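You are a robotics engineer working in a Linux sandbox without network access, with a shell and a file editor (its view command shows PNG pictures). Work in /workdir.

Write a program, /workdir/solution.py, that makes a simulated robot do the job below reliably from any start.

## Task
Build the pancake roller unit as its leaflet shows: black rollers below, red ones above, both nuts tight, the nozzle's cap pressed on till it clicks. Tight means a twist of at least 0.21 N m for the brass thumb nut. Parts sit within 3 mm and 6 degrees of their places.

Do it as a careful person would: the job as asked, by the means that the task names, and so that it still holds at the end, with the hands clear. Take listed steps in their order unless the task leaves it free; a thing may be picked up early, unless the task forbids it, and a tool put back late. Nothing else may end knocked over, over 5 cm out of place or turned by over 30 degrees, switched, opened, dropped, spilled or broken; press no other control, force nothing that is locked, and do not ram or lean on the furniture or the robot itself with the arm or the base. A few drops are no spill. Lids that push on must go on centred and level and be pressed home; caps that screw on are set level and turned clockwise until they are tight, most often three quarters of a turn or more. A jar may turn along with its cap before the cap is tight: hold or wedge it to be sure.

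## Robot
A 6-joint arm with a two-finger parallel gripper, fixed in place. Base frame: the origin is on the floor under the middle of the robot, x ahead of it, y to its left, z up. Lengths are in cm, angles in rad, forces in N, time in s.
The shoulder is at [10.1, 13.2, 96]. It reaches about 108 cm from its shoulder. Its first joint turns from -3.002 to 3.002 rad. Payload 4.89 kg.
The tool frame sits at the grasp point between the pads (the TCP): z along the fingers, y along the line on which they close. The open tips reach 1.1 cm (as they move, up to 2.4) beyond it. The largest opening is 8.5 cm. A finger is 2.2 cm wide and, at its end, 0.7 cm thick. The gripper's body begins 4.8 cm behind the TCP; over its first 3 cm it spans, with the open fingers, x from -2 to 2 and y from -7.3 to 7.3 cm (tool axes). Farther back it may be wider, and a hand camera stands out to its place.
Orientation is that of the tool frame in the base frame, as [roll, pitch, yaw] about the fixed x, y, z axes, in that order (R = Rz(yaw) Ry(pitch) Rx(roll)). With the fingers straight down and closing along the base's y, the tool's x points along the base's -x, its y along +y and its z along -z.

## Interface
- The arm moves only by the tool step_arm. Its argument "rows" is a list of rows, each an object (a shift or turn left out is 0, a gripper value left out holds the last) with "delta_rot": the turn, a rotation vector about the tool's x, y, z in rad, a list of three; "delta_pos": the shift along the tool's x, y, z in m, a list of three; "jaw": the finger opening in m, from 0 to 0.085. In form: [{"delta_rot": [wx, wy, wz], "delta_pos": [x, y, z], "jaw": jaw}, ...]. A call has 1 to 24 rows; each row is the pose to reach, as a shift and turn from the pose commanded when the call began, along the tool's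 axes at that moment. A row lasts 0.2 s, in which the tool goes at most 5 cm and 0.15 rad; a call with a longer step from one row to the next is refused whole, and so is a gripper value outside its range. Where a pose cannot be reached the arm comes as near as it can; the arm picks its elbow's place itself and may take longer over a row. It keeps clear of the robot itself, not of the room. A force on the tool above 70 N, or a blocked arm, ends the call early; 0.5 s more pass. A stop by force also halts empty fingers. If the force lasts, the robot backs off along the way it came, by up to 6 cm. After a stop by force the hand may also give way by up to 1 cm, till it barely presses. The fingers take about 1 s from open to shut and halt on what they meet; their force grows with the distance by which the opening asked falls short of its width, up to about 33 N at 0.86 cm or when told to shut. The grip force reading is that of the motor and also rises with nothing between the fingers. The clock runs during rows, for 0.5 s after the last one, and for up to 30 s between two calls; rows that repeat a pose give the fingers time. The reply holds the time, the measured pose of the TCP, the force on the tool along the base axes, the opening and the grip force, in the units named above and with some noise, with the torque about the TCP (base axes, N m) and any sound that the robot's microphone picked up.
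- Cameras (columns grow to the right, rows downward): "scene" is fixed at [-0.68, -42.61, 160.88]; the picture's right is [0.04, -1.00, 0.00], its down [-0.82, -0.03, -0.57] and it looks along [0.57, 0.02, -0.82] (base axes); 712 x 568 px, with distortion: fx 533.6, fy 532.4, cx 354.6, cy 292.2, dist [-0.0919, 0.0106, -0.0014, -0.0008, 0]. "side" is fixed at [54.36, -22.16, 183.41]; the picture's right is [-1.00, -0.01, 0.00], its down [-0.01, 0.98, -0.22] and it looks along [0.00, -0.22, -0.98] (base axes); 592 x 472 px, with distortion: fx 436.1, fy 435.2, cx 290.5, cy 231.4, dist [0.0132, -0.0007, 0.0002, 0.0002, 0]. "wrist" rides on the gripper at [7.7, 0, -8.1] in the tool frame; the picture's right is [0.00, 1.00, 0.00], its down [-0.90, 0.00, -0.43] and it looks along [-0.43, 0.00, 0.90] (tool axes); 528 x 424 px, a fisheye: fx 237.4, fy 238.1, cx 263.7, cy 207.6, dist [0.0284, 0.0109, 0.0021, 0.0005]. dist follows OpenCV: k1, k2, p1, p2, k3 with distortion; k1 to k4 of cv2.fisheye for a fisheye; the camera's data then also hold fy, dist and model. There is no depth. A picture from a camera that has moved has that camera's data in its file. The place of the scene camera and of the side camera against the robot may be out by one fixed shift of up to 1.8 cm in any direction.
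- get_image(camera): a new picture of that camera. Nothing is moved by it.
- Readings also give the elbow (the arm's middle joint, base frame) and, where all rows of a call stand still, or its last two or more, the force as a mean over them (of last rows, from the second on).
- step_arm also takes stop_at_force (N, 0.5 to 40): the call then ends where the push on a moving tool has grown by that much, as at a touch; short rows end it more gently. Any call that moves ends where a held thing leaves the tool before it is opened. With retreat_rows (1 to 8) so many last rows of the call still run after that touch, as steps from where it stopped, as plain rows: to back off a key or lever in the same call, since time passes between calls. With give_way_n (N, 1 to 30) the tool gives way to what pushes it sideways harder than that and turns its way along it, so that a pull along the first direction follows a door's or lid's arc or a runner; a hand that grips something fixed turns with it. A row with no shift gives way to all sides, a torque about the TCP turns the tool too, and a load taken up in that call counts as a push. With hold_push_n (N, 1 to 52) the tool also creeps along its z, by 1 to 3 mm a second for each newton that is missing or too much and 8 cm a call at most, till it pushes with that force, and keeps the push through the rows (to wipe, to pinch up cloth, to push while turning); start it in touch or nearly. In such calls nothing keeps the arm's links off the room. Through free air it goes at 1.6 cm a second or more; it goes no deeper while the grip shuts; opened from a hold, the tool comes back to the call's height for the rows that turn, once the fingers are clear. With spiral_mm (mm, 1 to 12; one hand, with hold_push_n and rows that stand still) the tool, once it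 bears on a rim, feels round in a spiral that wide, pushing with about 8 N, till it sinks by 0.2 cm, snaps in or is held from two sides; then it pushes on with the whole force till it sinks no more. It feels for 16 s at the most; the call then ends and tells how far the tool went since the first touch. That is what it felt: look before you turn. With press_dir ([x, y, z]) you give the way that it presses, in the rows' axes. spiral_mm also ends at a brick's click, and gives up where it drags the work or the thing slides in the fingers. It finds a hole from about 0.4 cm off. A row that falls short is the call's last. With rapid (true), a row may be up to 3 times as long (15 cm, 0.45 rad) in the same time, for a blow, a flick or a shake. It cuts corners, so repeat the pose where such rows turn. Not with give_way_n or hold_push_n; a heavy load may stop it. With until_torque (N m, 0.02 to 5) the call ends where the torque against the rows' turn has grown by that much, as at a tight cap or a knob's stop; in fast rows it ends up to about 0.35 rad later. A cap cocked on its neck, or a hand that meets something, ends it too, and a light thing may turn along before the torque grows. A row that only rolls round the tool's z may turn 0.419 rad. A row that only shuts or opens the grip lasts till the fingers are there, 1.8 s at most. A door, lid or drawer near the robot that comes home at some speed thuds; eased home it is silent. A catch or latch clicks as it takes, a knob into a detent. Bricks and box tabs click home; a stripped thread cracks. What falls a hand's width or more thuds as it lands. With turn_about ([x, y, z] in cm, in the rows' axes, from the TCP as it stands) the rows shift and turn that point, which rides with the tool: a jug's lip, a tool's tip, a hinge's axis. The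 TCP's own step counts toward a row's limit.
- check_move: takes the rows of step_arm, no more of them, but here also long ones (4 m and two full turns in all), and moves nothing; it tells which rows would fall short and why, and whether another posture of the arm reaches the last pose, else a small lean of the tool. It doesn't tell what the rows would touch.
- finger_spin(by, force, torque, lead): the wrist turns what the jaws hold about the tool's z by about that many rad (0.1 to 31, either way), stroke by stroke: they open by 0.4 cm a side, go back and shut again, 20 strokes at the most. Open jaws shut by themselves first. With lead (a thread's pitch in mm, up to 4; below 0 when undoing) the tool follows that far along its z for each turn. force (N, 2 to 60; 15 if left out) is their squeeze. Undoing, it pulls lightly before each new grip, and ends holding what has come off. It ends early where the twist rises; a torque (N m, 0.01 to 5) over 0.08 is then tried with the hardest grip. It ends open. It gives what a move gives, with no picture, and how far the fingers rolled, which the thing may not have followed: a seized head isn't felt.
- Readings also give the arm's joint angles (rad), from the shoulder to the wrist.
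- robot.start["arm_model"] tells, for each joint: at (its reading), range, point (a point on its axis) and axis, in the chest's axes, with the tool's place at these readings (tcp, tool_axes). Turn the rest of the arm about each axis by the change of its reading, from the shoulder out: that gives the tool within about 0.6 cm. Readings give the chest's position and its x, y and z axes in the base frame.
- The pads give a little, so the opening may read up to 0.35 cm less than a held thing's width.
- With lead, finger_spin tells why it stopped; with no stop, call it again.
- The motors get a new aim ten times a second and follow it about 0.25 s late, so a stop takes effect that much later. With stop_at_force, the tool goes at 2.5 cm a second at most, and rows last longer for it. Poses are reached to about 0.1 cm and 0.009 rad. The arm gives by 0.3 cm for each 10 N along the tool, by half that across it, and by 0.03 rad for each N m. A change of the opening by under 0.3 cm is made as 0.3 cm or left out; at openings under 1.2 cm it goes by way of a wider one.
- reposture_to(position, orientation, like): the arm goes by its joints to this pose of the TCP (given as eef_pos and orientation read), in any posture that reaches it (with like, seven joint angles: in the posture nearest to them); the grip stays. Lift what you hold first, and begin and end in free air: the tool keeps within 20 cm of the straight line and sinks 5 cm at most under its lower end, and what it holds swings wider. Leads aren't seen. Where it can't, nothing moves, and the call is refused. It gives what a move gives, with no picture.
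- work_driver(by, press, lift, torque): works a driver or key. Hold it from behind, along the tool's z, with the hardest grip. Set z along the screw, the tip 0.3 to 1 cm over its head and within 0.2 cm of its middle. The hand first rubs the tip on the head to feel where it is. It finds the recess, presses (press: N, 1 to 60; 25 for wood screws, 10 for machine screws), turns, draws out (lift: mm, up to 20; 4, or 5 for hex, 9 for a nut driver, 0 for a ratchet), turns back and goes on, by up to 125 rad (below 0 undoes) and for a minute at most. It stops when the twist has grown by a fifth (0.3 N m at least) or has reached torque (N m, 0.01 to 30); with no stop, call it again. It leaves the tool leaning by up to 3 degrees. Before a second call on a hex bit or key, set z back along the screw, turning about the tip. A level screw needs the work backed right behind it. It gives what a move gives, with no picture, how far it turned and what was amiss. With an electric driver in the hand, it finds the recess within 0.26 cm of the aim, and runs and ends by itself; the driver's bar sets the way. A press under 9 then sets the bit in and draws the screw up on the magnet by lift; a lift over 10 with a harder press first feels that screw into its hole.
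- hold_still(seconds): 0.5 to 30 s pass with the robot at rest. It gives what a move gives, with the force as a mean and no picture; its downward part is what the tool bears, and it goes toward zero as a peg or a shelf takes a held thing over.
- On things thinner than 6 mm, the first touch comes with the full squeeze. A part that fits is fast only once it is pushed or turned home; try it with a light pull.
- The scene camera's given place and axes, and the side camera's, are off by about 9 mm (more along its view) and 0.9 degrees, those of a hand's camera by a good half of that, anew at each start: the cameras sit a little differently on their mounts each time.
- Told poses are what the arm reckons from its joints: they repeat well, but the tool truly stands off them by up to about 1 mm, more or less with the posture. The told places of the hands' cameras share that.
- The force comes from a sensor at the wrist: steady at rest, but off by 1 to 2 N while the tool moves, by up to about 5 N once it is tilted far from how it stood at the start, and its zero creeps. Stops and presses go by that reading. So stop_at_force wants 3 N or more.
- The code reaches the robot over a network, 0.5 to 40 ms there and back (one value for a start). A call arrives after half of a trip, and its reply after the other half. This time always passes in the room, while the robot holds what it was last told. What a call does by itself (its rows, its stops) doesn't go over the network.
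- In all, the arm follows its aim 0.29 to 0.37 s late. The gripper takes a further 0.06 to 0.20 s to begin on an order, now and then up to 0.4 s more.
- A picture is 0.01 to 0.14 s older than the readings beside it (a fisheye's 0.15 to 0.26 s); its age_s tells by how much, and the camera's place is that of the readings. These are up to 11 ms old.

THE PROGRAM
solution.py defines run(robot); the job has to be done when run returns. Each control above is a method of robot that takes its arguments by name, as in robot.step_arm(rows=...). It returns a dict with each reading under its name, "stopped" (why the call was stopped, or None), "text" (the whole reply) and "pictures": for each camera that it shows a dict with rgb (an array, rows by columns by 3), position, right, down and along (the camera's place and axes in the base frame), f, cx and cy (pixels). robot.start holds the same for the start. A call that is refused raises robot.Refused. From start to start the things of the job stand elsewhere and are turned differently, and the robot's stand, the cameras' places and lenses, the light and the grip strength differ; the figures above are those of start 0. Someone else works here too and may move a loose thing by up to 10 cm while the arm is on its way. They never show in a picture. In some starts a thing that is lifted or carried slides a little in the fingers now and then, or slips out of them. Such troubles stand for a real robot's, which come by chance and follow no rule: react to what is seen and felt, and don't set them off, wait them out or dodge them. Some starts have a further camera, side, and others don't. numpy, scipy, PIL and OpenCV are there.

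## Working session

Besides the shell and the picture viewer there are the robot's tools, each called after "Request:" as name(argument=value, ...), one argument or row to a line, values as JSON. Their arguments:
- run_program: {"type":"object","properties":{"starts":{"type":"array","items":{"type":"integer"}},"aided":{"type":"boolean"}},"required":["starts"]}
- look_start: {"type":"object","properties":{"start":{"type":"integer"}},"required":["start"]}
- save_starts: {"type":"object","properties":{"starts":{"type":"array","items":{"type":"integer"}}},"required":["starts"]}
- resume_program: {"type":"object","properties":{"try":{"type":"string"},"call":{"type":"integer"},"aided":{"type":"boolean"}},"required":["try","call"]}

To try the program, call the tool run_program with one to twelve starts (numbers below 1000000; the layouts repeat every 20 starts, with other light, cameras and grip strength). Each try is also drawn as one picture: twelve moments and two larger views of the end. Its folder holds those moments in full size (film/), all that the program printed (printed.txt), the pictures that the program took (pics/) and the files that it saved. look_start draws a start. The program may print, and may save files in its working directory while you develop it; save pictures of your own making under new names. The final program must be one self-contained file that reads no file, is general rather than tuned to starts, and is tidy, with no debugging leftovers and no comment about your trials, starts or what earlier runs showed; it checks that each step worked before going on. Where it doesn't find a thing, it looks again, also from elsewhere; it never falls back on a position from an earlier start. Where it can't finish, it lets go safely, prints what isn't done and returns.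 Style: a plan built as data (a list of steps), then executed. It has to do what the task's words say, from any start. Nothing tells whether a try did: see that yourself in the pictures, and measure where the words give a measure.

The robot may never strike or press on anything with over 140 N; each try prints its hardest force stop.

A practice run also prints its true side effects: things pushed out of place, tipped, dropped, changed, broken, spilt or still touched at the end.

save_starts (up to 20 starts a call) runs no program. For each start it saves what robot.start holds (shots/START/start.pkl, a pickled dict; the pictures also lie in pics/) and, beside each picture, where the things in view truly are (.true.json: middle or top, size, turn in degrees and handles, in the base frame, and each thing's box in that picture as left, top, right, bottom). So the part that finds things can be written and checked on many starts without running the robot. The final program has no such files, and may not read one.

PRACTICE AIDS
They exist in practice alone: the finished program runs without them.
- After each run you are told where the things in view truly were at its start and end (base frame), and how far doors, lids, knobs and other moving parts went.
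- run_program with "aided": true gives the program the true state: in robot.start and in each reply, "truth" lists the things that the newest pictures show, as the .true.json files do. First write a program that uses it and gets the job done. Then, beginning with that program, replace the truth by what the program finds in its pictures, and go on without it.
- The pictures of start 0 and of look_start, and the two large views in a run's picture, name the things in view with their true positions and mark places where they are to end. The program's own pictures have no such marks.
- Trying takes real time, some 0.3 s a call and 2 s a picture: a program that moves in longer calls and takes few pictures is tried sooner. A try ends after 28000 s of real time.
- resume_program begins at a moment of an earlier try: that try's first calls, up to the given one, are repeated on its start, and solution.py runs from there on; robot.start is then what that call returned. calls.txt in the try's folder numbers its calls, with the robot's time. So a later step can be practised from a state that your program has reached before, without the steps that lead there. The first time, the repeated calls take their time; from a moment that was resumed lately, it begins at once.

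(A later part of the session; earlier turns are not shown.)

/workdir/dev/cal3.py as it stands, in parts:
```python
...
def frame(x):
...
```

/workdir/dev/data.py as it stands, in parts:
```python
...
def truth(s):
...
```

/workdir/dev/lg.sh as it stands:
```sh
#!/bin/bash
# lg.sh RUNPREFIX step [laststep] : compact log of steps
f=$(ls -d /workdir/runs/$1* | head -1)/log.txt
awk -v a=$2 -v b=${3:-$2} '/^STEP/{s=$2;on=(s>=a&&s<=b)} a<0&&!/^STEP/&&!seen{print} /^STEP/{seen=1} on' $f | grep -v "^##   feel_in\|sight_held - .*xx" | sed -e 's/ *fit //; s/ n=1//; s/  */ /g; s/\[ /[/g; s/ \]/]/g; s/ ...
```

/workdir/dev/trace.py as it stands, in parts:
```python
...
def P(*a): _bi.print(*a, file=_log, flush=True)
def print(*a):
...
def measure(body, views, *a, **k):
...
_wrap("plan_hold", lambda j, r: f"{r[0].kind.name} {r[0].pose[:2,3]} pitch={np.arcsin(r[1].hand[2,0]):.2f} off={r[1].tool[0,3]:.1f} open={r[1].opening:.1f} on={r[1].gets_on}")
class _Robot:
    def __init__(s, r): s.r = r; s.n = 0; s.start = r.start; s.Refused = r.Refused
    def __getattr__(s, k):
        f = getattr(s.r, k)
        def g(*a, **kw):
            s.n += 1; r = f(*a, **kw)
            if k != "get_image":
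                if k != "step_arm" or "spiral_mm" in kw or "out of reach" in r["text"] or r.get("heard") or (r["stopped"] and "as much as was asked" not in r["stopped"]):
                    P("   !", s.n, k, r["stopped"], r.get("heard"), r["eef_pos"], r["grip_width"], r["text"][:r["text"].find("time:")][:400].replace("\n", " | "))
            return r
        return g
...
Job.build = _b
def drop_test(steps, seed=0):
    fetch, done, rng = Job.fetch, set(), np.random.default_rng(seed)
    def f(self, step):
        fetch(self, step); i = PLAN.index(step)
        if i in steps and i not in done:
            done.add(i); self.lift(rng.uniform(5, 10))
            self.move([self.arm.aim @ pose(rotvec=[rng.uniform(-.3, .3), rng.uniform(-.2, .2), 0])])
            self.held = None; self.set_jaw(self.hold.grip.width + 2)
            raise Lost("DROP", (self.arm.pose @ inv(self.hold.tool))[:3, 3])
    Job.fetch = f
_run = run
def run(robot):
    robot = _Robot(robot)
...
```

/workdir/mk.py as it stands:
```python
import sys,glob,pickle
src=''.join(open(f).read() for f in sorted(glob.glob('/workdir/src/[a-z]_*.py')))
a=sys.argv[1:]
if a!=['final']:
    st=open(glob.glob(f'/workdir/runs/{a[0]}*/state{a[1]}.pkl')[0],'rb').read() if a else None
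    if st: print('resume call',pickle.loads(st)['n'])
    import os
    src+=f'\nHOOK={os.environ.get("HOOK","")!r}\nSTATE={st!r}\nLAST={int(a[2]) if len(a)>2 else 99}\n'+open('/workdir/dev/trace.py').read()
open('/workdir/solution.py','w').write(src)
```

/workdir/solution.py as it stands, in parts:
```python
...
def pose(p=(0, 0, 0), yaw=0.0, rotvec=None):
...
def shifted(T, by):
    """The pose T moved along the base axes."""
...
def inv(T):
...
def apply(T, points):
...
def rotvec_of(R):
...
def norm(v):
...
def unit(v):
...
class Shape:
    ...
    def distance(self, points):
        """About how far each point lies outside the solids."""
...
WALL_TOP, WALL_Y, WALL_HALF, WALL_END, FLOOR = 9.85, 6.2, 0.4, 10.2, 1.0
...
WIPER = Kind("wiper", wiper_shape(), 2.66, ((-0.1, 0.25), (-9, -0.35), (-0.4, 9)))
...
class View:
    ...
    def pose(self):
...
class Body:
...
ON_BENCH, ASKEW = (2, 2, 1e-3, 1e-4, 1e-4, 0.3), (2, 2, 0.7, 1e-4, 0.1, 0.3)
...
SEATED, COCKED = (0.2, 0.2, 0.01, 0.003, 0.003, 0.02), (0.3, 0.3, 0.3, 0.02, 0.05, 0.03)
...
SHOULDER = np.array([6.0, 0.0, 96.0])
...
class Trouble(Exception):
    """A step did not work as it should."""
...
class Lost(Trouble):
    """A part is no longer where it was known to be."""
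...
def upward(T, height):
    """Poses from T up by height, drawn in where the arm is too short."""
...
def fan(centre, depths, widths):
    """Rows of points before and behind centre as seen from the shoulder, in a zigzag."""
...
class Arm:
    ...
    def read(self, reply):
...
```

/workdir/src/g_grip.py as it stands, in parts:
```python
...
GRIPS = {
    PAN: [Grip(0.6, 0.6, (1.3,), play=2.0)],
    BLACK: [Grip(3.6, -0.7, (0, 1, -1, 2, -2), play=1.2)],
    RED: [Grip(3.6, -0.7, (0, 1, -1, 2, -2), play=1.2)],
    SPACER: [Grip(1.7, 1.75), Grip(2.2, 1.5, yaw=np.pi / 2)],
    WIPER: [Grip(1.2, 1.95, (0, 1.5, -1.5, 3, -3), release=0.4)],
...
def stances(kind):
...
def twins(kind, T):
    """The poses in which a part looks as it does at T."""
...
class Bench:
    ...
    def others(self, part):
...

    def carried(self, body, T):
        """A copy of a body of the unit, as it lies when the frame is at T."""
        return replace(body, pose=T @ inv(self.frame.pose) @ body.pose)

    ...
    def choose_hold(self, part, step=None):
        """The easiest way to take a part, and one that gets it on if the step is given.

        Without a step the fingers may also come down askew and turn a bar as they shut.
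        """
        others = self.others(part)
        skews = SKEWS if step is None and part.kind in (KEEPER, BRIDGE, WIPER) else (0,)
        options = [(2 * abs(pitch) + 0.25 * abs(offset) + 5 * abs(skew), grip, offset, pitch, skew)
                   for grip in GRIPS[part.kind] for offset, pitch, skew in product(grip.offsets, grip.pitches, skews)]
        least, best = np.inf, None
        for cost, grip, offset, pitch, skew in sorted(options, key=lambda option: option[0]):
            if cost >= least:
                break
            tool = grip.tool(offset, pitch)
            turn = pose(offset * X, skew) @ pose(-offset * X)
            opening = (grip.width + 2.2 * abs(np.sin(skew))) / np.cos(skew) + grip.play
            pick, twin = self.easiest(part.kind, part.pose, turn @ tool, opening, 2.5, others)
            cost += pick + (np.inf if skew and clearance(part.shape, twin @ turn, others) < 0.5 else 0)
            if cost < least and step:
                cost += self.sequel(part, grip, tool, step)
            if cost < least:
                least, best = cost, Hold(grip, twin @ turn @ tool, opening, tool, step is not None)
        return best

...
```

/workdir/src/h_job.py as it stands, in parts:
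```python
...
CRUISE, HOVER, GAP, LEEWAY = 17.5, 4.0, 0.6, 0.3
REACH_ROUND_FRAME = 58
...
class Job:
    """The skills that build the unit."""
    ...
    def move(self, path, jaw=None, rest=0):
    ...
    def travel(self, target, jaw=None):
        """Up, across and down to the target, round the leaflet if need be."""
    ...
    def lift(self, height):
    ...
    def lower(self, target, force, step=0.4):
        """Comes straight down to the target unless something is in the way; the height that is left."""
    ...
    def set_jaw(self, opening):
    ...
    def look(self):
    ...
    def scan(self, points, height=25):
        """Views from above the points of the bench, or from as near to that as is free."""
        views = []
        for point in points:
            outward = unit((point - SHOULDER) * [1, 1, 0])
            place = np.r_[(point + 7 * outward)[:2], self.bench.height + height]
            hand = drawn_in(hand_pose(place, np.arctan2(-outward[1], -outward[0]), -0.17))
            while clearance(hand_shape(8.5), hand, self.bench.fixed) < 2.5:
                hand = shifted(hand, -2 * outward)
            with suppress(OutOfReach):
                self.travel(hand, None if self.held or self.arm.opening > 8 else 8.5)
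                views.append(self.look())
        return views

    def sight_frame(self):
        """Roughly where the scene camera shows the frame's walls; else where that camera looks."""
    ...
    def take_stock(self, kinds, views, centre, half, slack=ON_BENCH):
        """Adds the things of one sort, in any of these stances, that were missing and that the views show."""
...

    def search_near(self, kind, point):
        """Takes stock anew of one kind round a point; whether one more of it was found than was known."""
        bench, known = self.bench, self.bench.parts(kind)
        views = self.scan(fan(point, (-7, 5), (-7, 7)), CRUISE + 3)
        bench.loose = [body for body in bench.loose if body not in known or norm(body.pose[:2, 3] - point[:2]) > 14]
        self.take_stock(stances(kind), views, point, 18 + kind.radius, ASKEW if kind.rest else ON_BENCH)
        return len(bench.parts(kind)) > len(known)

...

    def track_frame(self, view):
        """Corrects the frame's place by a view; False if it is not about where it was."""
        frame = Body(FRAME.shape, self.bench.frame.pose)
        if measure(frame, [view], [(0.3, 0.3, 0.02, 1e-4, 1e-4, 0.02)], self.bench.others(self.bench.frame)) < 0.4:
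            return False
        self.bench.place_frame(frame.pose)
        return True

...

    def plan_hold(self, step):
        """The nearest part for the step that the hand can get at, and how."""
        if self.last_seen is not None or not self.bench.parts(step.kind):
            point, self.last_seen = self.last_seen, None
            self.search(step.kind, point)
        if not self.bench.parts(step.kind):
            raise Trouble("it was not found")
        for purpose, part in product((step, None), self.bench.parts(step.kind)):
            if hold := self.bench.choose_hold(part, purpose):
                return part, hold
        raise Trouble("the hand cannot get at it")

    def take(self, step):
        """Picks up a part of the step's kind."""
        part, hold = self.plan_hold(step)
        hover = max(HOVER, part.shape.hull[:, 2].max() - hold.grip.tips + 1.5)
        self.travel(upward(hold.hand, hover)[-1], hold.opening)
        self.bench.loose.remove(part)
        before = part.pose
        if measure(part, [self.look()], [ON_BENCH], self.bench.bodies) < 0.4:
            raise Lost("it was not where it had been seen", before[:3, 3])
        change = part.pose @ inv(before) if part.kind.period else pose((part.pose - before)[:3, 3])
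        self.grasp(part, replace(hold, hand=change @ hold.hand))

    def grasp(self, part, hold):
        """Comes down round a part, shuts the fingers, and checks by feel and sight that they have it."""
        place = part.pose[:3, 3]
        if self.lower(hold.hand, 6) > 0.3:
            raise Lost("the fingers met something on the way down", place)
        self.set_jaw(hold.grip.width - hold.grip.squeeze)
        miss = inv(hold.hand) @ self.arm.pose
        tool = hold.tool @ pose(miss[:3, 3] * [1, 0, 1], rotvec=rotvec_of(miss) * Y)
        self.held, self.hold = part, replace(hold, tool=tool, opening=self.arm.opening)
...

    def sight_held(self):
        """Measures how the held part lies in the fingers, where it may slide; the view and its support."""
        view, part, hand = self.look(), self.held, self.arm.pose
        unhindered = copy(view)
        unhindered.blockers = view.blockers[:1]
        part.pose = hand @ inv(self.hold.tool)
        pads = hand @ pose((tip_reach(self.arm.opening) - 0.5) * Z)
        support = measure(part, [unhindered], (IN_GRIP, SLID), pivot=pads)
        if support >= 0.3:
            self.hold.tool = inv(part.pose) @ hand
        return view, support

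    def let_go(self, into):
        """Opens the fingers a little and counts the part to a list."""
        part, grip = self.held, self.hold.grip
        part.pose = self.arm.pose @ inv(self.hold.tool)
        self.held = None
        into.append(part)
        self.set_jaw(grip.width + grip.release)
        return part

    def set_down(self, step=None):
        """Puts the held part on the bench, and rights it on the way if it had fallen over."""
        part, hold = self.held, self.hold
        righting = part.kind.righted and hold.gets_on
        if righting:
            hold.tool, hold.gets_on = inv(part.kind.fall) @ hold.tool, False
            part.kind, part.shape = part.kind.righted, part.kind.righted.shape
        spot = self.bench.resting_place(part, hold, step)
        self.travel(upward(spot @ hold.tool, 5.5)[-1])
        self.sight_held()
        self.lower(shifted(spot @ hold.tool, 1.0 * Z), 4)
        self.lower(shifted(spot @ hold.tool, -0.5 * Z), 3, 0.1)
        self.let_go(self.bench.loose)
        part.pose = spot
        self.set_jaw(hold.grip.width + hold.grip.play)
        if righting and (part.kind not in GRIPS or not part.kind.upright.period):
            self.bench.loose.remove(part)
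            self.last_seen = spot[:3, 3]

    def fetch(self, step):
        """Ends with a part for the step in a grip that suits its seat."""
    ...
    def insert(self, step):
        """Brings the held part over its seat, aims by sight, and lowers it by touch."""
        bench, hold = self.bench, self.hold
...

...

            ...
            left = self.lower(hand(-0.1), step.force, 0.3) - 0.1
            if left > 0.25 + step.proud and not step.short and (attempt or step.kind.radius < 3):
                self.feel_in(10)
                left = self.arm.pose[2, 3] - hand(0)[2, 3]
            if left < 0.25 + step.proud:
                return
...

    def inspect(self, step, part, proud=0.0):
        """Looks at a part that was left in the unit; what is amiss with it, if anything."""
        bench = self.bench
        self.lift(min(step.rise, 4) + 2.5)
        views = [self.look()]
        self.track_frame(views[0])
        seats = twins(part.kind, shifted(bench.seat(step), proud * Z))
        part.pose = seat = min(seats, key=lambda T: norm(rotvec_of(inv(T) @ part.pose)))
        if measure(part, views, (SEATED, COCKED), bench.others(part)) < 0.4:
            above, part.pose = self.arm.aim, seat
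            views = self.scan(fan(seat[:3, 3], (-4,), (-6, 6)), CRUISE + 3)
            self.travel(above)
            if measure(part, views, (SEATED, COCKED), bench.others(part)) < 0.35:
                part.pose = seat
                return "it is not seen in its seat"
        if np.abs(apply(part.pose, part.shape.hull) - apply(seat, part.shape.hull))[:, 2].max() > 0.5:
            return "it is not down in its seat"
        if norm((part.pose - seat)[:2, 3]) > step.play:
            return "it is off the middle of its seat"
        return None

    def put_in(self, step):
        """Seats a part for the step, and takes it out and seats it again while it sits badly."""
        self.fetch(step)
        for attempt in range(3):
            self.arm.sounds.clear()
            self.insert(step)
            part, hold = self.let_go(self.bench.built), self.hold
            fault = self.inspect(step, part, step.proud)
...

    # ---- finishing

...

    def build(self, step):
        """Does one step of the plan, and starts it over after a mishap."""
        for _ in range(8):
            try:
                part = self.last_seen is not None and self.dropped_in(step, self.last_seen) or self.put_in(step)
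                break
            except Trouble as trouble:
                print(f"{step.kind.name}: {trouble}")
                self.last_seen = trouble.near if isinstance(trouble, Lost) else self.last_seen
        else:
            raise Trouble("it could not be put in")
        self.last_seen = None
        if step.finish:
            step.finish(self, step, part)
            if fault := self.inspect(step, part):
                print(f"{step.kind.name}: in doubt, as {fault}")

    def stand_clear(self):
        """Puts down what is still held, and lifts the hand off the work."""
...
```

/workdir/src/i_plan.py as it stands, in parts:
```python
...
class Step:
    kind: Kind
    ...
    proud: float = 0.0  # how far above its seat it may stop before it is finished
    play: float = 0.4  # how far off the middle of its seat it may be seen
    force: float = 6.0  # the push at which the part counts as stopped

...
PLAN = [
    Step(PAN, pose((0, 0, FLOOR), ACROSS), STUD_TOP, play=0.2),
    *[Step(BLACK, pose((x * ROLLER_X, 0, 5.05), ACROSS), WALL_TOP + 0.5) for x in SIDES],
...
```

```bash
cd /workdir && python3 - <<'EOF'
p='src/h_job.py'; s=open(p).read()
def cut(a,b,new):
    global s
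    i=s.index(a); j=s.index(b,i); s=s[:i]+new+s[j:]
cut('    def search_near(','    def track_frame(','''    def search_near(self, step, point):
        """Takes stock anew of the step's parts round a point; whether more were found than were known."""
        bench, kind, known = self.bench, step.kind, self.bench.parts(step.kind)
        views = self.scan(fan(point, (-7, 5), (-7, 7)), CRUISE + 3)
        bench.loose = [body for body in bench.loose if body not in known or norm(body.pose[:2, 3] - point[:2]) > 14]
        seated = Body(kind.shape, shifted(bench.seat(step), step.proud * Z), kind)
        if norm(point[:2] - seated.pose[:2, 3]) < 3 and measure(seated, views, (SEATED, COCKED), bench.bodies) > 0.45:
            bench.loose.append(seated)
        self.take_stock(stances(kind), views, point, 18 + kind.radius, ASKEW if kind.rest else ON_BENCH)
        return len(bench.parts(kind)) > len(known)

    def locate(self, step):
        """Looks for a part that is missing, first where it was last seen and then all over the bench."""
        bench, point, self.last_seen = self.bench, self.last_seen, None
        if bench.parts(step.kind) if point is None else self.search_near(step, point):
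            return
        points = fan(bench.middle, (-28, -10, 8, 24), (-48, -28, -9, 9, 28, 48))
        views = self.scan(points[bench.worktop.distance(points * [1, 1, 0] + bench.height * Z) < 10])
        for body in self.take_stock(stances(step.kind), views, bench.middle, REACH_ROUND_FRAME):
            self.search_near(step, body.pose[:3, 3])
        if not bench.parts(step.kind):
            raise Trouble("it was not found")

''')
cut('    def plan_hold(','    def sight_held(','''    def plan_hold(self, step):
        """The nearest part for the step that the hand can get at, and how."""
        self.locate(step)
        parts = self.bench.parts(step.kind)
        for purpose, part in product((step, None), list(filter(self.bench.in_unit, parts)) or parts):
            if hold := self.bench.choose_hold(part, purpose):
                return part, hold
        raise Trouble("the hand cannot get at it")

    def take(self, step):
        """Picks up a part of the step's kind, and looks at it before and after unless the unit hides it."""
        part, hold = self.plan_hold(step)
        hover = max(HOVER, part.shape.hull[:, 2].max() - hold.grip.tips + 1.5)
        self.travel(upward(hold.hand, hover)[-1], hold.opening)
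        self.bench.loose.remove(part)
        before, in_sight = part.pose, not self.bench.in_unit(part)
        if in_sight and measure(part, [self.look()], [ON_BENCH], self.bench.bodies) < 0.4:
            raise Lost("it was not where it had been seen", before[:3, 3])
        change = part.pose @ inv(before) if part.kind.period else pose((part.pose - before)[:3, 3])
        hand = change @ hold.hand
        if self.lower(hand, 6) > 0.3:
            raise Lost("the fingers met something on the way down", before[:3, 3])
        self.set_jaw(hold.grip.width - hold.grip.squeeze)
        miss = inv(hand) @ self.arm.pose
        tool = hold.tool @ pose(miss[:3, 3] * [1, 0, 1], rotvec=rotvec_of(miss) * Y)
        self.held, self.hold = part, replace(hold, tool=tool, opening=self.arm.opening)
        if abs(self.arm.opening + 0.03 - hold.grip.width) > 0.22 or in_sight and self.sight_held()[1] < 0.3:
            self.held = None
            self.set_jaw(hold.opening)
            raise Lost("the fingers did not close on it as planned", before[:3, 3])

''')
cut('    def let_go(','    def set_down(','''    def let_go(self):
        """Opens the fingers a little; the part that they held."""
        part, grip, self.held = self.held, self.hold.grip, None
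        part.pose = self.arm.pose @ inv(self.hold.tool)
        self.bench.loose.append(part)
        self.set_jaw(grip.width + grip.release)
        return part

''')
s=s.replace("self.let_go(self.bench.loose)","self.let_go()")
s=s.replace("if left > 0.25 + step.proud and not step.short","if left > step.near + step.proud and not step.short").replace("if left < 0.25 + step.proud:","if left < step.near + step.proud:")
cut('    def inspect(','    # ---- finishing','''    def inspect(self, step, part, proud=0.0):
        """Lifts the hand off a part that was left in the unit, and measures it; whether it is seen there."""
        self.lift(min(step.rise, 4) + 2.5)
        view = self.look()
        self.track_frame(view)
        part.pose = self.bench.seat_for(step, part, proud)
        return measure(part, [view], (SEATED, COCKED), self.bench.others(part)) >= 0.4

    def put_in(self, step, play):
        """Seats a part for the step, unless one has fallen into the seat; one that sits badly stays loose."""
        bench = self.bench
        self.locate(step)
        part = next((part for part in bench.parts(step.kind) if bench.sits_well(step, part, step.proud, play)), None)
        if not part:
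            self.fetch(step)
            self.arm.sounds.clear()
            self.insert(step)
            part = self.let_go()
            if not self.inspect(step, part, step.proud):
                bench.loose.remove(part)
                raise Lost("it is not seen in its seat", bench.seat(step)[:3, 3])
            if not bench.sits_well(step, part, step.proud, play):
                raise Trouble("it sits badly")
        bench.loose.remove(part)
        bench.built.append(part)
        return part

''')
cut('    def build(','    def stand_clear(','''    def build(self, step):
        """Does one step of the plan, and starts it over after a mishap."""
        for attempt in range(8):
            try:
                part = self.put_in(step, step.play + 0.02 * attempt)
                break
            except Trouble as trouble:
                print(f"{step.kind.name}: {trouble}")
                self.last_seen = trouble.near if isinstance(trouble, Lost) else self.last_seen
        else:
            raise Trouble("it could not be put in")
        if step.finish:
            step.finish(self, step, part)
            if not (self.inspect(step, part) and self.bench.sits_well(step, part, 0.0, 0.35)):
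                print(f"{step.kind.name}: the picture does not show it home")

''')
open(p,'w').write(s)

p='src/g_grip.py'; s=open(p).read()
s=s.replace('''    def carried(self, body, T):''','''    def seat_for(self, step, part, proud):
        """The pose at the height proud over the step's seat that is turned most like the part."""
        seats = twins(step.kind, shifted(self.seat(step), proud * Z))
        return min(seats, key=lambda T: norm(rotvec_of(inv(T) @ part.pose)))

    def sits_well(self, step, part, proud, play):
        seat = self.seat_for(step, part, proud)
        heights = (apply(part.pose, part.shape.hull) - apply(seat, part.shape.hull))[:, 2]
        return part.kind is step.kind and np.abs(heights).max() < 0.5 and norm((part.pose - seat)[:2, 3]) < play

    def in_unit(self, part):
        return all(np.abs((inv(self.frame.pose) @ part.pose)[:2, 3]) < (WALL_END, WALL_Y + 1))

    def carried(self, body, T):''')
cut('        options = [(2 * abs(pitch)','            pick, twin =','''        options = [(2 * abs(pitch) + 0.25 * abs(offset) + 5 * abs(skew) + 3 * (play < grip.play),
                    grip, offset, pitch, skew, play) for grip in GRIPS[part.kind]
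                   for offset, pitch, skew, play in product(grip.offsets, grip.pitches, skews, (grip.play, grip.release))]
        least, best = np.inf, None
        for cost, grip, offset, pitch, skew, play in sorted(options, key=lambda option: option[0]):
            if cost >= least:
                break
            tool = grip.tool(offset, pitch)
            turn = pose(offset * X, skew) @ pose(-offset * X)
            opening = (grip.width + 2.2 * abs(np.sin(skew))) / np.cos(skew) + play
''')
open(p,'w').write(s)

p='src/i_plan.py'; s=open(p).read()
s=s.replace("""    play: float = 0.4""","""    near: float = 0.25  # how much sooner it may come to a stop and still be let go
    play: float = 0.4""")
s=s.replace("STUD_TOP, play=0.2)","STUD_TOP, near=0.7, play=0.16)")
open(p,'w').write(s)

p='dev/trace.py'; s=open(p).read()
s=s.replace("def drop_test(steps, seed=0):","def drop_test(steps, seed=0, roll=0, away=0):")
s=s.replace("""            self.move([self.arm.aim @ pose(rotvec=[rng.uniform(-.3, .3), rng.uniform(-.2, .2), 0])])
""","""            with suppress(OutOfReach):
                if away and step.kind.rest:
                    b = self.bench; T = self.arm.aim; side = T[:3, 0] * [1, 1, 0]; side = unit(side) * np.sign(side @ (SHOULDER - T[:3, 3]))
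                    self.move([shifted(T, rng.uniform(*away) * side) @ pose(yaw=rng.uniform(-.4, .4))])
                self.move([self.arm.aim @ pose(rotvec=[rng.uniform(-.3, .3) if step.kind is not WIPER or not roll else roll, rng.uniform(-.2, .2), 0])])
""")
s=s.replace("_run = run\n","""def wiper_off(d):
    ins = Job.insert
    def f(self, step):
        ins(self, step)
        if step.kind is WIPER: self.move([self.arm.aim @ pose(d * X)], rest=2)
    Job.insert = f
_run = run
""")
open(p,'w').write(s)
EOF
HOOK="drop_test((0,1,2,7,8,9), int(abs(_t.time()))%1000, roll=.6, away=(1,14)); wiper_off(.45); del PLAN[12:]" python3 mk.py && awk 'length>120' solution.py | head -5 | cut -c1-60
```

```text
                   for offset, pitch, skew, play in product(
        _pk.dump(dict(by=by, kind=body.kind and body.kind.na
    P(f"    fit {by} {body.kind.name if body.kind else '-'} 
    P("    find", kinds[0].name, [(kinds.index(b.kind), roun
_wrap("calibrate", lambda j, r: f"{j.mount[:3,3]} {rotvec_of
```

Request:
run_program(
  starts=[21,31,32,33],
)

```text
start 21: the program ran to its end; ended at 317 s after 137 calls; force stops 0; side effects: none; picture: runs/020_start21/film.png
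truly, at the start (base frame, cm): roller frame middle [53.8, -41.0, 80.6], turned -134.0 degrees; crumb pan middle [65.9, -10.6, 74.9], turned -132.0 degrees; black roller middle [87.4, -22.6, 76.5], turned -136.0 degrees; black roller middle [78.5, -31.1, 76.5], turned -136.0 degrees; red roller middle [74.0, -35.4, 76.5], turned -136.0 degrees; red roller middle [82.9, -26.9, 76.5], turned -136.0 degrees; blue spacer middle [29.0, -47.1, 75.6], turned -1.0 degrees; blue spacer middle [58.5, -57.3, 75.6], turned 62.0 degrees; blue spacer middle [53.4, -59.4, 75.6], turned 21.0 degrees; blue spacer middle [32.7, -44.1, 75.6], turned 79.0 degrees; yellow wiper middle [30.1, -52.7, 75.3], turned -45.0 degrees; keeper bar middle [37.6, -65.0, 74.5], turned -127.0 degrees; keeper bar middle [43.9, -71.4, 74.5], turned 56.0 degrees; white bridge middle [36.2, -58.0, 74.5], turned -47.0 degrees; batter nozzle middle [17.9, -56.6, 76.4], turned 93.0 degrees; brass thumb nut middle [49.1, -27.6, 74.8], turned 33.0 degrees
truly, at the end (base frame, cm): roller frame middle [53.8, -41.0, 80.6], turned -134.0 degrees; crumb pan middle [53.5, -41.4, 76.2], turned -134.0 degrees; black roller middle [87.4, -22.6, 76.5], turned -136.0 degrees; black roller middle [78.5, -31.1, 76.5], turned -136.0 degrees; red roller middle [74.0, -35.4, 76.5], turned -136.0 degrees; red roller middle [82.9, -26.9, 76.5], turned -136.0 degrees; blue spacer middle [29.0, -47.1, 75.6], turned -1.0 degrees; blue spacer middle [58.5, -57.3, 75.6], turned 62.0 degrees; blue spacer middle [53.4, -59.4, 75.6], turned 21.0 degrees; blue spacer middle [32.7, -44.1, 75.6], turned 79.0 degrees; yellow wiper middle [30.1, -52.7, 75.3], turned -45.0 degrees; keeper bar middle [37.6, -65.0, 74.5], turned -127.0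 degrees; keeper bar middle [43.9, -71.4, 74.5], turned 56.0 degrees; white bridge middle [36.2, -58.0, 74.5], turned -47.0 degrees; batter nozzle middle [17.9, -56.6, 76.4], turned 93.0 degrees; brass thumb nut middle [49.1, -27.6, 74.8], turned 33.0 degrees
Stopped: it could not be put in. Not done: crumb pan, black roller, black roller, spacer, spacer, spacer, spacer, red roller, red roller, wiper, keeper bar, keeper bar

start 31: the program ran to its end; ended at 826 s after 411 calls; force stops 0; side effects: none; picture: runs/020_start31/film.png
truly, at the start (base frame, cm): roller frame middle [63.0, -42.8, 80.6], turned -141.0 degrees; crumb pan middle [72.0, -13.6, 74.9], turned -139.0 degrees; black roller middle [91.2, -17.5, 76.5], turned -135.0 degrees; black roller middle [82.4, -26.2, 76.5], turned -135.0 degrees; red roller middle [78.0, -30.6, 76.5], turned -135.0 degrees; red roller middle [86.8, -21.9, 76.5], turned -135.0 degrees; blue spacer middle [38.4, -42.9, 75.6], turned -53.0 degrees; blue spacer middle [57.6, -58.7, 75.6], turned -26.0 degrees; blue spacer middle [51.7, -52.1, 75.6], turned -41.0 degrees; blue spacer middle [24.6, -59.5, 75.6], turned -70.0 degrees; yellow wiper middle [32.9, -53.7, 75.3], turned -46.0 degrees; keeper bar middle [44.5, -66.3, 74.5], turned 35.0 degrees; keeper bar middle [49.8, -70.2, 74.5], turned -138.0 degrees; white bridge middle [40.1, -58.2, 74.5], turned -56.0 degrees; batter nozzle middle [64.0, -59.5, 76.4], turned 19.0 degrees; brass thumb nut middle [61.0, -23.5, 74.8], turned 30.0 degrees
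truly, at the end (base frame, cm): roller frame middle [63.0, -42.8, 80.6], turned -141.0 degrees; crumb pan middle [63.0, -42.8, 75.9], turned -141.0 degrees; black roller middle [66.7, -39.7, 79.0], turned -141.0 degrees; black roller middle [72.2, -22.1, 77.4], turned 24.0 degrees; red roller middle [78.1, -30.7, 76.5], turned -135.0 degrees; red roller middle [86.9, -21.9, 76.5], turned -135.0 degrees; blue spacer middle [38.4, -42.9, 75.6], turned -53.0 degrees; blue spacer middle [57.6, -58.7, 75.6], turned -26.0 degrees; blue spacer middle [51.7, -52.1, 75.6], turned -41.0 degrees; blue spacer middle [24.6, -59.5, 75.6], turned -70.0 degrees; yellow wiper middle [32.9, -53.7, 75.3], turned -46.0 degrees; keeper bar middle [44.5, -66.3, 74.5], turned 35.0 degrees; keeper bar middle [49.8, -70.2, 74.5], turned -138.0 degrees; white bridge middle [40.1, -58.2, 74.5], turned -56.0 degrees; batter nozzle middle [64.0, -59.5, 76.4], turned 19.0 degrees; brass thumb nut middle [61.0, -23.5, 74.8], turned 30.0 degrees
Stopped: it could not be put in. Not done: black roller, spacer, spacer, spacer, spacer, red roller, red roller, wiper, keeper bar, keeper bar

start 32: the program ran to its end; ended at 831 s after 416 calls; force stops 0; side effects: none; picture: runs/020_start32/film.png
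truly, at the start (base frame, cm): roller frame middle [68.2, -41.4, 80.6], turned -135.0 degrees; crumb pan middle [75.5, -17.3, 74.9], turned -129.0 degrees; black roller middle [97.2, -21.0, 76.5], turned -128.0 degrees; black roller middle [89.6, -30.8, 76.5], turned -128.0 degrees; red roller middle [85.7, -35.6, 76.5], turned -128.0 degrees; red roller middle [93.4, -25.9, 76.5], turned -128.0 degrees; blue spacer middle [60.3, -22.6, 75.6], turned 82.0 degrees; blue spacer middle [48.9, -55.8, 75.6], turned 148.0 degrees; blue spacer middle [53.7, -53.6, 75.6], turned 37.0 degrees; blue spacer middle [37.8, -53.7, 75.6], turned 59.0 degrees; yellow wiper middle [43.3, -45.3, 75.3], turned -61.0 degrees; keeper bar middle [52.7, -67.2, 74.5], turned -128.0 degrees; keeper bar middle [61.7, -70.6, 74.5], turned -129.0 degrees; white bridge middle [37.3, -63.5, 74.5], turned 57.0 degrees; batter nozzle middle [58.1, -32.9, 76.4], turned 115.0 degrees; brass thumb nut middle [63.4, -57.0, 74.8], turned -111.0 degrees
truly, at the end (base frame, cm): roller frame middle [68.2, -41.4, 80.6], turned -135.0 degrees; crumb pan middle [68.3, -41.4, 75.9], turned -135.0 degrees; black roller middle [71.7, -37.9, 79.0], turned -135.0 degrees; black roller middle [86.5, -28.1, 78.0], turned -114.0 degrees; red roller middle [85.7, -35.6, 76.5], turned -128.0 degrees; red roller middle [93.4, -25.9, 76.5], turned -128.0 degrees; blue spacer middle [60.3, -22.6, 75.6], turned 82.0 degrees; blue spacer middle [48.9, -55.8, 75.6], turned 148.0 degrees; blue spacer middle [53.7, -53.6, 75.6], turned 37.0 degrees; blue spacer middle [37.8, -53.7, 75.6], turned 59.0 degrees; yellow wiper middle [43.3, -45.3, 75.3], turned -61.0 degrees; keeper bar middle [52.7, -67.2, 74.5], turned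 -128.0 degrees; keeper bar middle [61.7, -70.6, 74.5], turned -129.0 degrees; white bridge middle [37.3, -63.5, 74.5], turned 57.0 degrees; batter nozzle middle [58.1, -32.9, 76.4], turned 115.0 degrees; brass thumb nut middle [63.4, -57.0, 74.8], turned -111.0 degrees
Stopped: it could not be put in. Not done: black roller, spacer, spacer, spacer, spacer, red roller, red roller, wiper, keeper bar, keeper bar

start 33: the program ran to its end; ended at 746 s after 376 calls; force stops 0; side effects: none; picture: runs/020_start33/film.png
truly, at the start (base frame, cm): roller frame middle [59.0, -48.3, 80.6], turned -136.0 degrees; crumb pan middle [70.9, -18.9, 74.9], turned -127.0 degrees; black roller middle [90.3, -30.0, 76.5], turned -150.0 degrees; black roller middle [79.5, -36.1, 76.5], turned -150.0 degrees; red roller middle [74.1, -39.2, 76.5], turned -150.0 degrees; red roller middle [84.9, -33.0, 76.5], turned -150.0 degrees; blue spacer middle [47.1, -66.0, 75.6], turned -55.0 degrees; blue spacer middle [35.1, -53.5, 75.6], turned -42.0 degrees; blue spacer middle [47.8, -61.0, 75.6], turned -85.0 degrees; blue spacer middle [27.6, -67.4, 75.6], turned 153.0 degrees; yellow wiper middle [38.8, -58.2, 75.3], turned -42.0 degrees; keeper bar middle [46.9, -71.2, 74.5], turned -135.0 degrees; keeper bar middle [54.8, -84.1, 74.5], turned 88.0 degrees; white bridge middle [38.0, -67.1, 74.5], turned -39.0 degrees; batter nozzle middle [44.3, -40.4, 76.4], turned 138.0 degrees; brass thumb nut middle [52.4, -37.0, 74.8], turned -122.0 degrees
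truly, at the end (base frame, cm): roller frame middle [59.0, -48.3, 80.6], turned -136.0 degrees; crumb pan middle [59.0, -48.3, 75.9], turned -136.0 degrees; black roller middle [88.4, -26.5, 78.0], turned -145.0 degrees; black roller middle [62.4, -45.0, 79.0], turned -135.0 degrees; red roller middle [74.3, -39.4, 76.5], turned -150.0 degrees; red roller middle [85.0, -33.2, 76.5], turned -150.0 degrees; blue spacer middle [47.1, -66.0, 75.6], turned -55.0 degrees; blue spacer middle [35.1, -53.5, 75.6], turned -42.0 degrees; blue spacer middle [47.8, -61.0, 75.6], turned -85.0 degrees; blue spacer middle [27.6, -67.4, 75.6], turned 153.0 degrees; yellow wiper middle [38.8, -58.2, 75.3], turned -42.0 degrees; keeper bar middle [46.9, -71.2, 74.5], turned -135.0 degrees; keeper bar middle [54.8, -84.1, 74.5], turned 88.0 degrees; white bridge middle [38.0, -67.1, 74.5], turned -39.0 degrees; batter nozzle middle [44.3, -40.4, 76.4], turned 138.0 degrees; brass thumb nut middle [52.4, -37.0, 74.8], turned -122.0 degrees
Stopped: it could not be put in. Not done: black roller, spacer, spacer, spacer, spacer, red roller, red roller, wiper, keeper bar, keeper bar
```

```bash
cd /workdir && python3 dev/sm.py 020 900
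```

```text
020_start21 last 0 | 0: moved; DROP; sits badly; slipped; the fingers met something on the way down; the fingers met something on the way down; the fingers met something on the way down; the fingers met something on the way down; Stopped: could not be put in. Not done: crumb pan, black roller, black roller, spacer, spacer, spacer, spacer, red roller, red roller, wiper, keeper bar, keeper bar;
020_start31 last 2 | 0: DROP; | 1: DROP; | 2: was not found; was not found; was not found; was not found; was not found; was not found; was not found; was not found; Stopped: could not be put in. Not done: black roller, spacer, spacer, spacer, spacer, red roller, red roller, wiper, keeper bar, keeper bar;
020_start32 last 2 | 0: DROP; slipped; | 1: DROP; | 2: was not found; was not found; was not found; was not found; was not found; was not found; was not found; was not found; Stopped: could not be put in. Not done: black roller, spacer, spacer, spacer, spacer, red roller, red roller, wiper, keeper bar, keeper bar;
020_start33 last 2 | 0: DROP; | 1: DROP; slipped; | 2: DROP; was not found; was not found; was not found; was not found; was not found; was not found; was not found; Stopped: could not be put in. Not done: black roller, spacer, spacer, spacer, spacer, red roller, red roller, wiper, keeper bar, keeper bar;
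```

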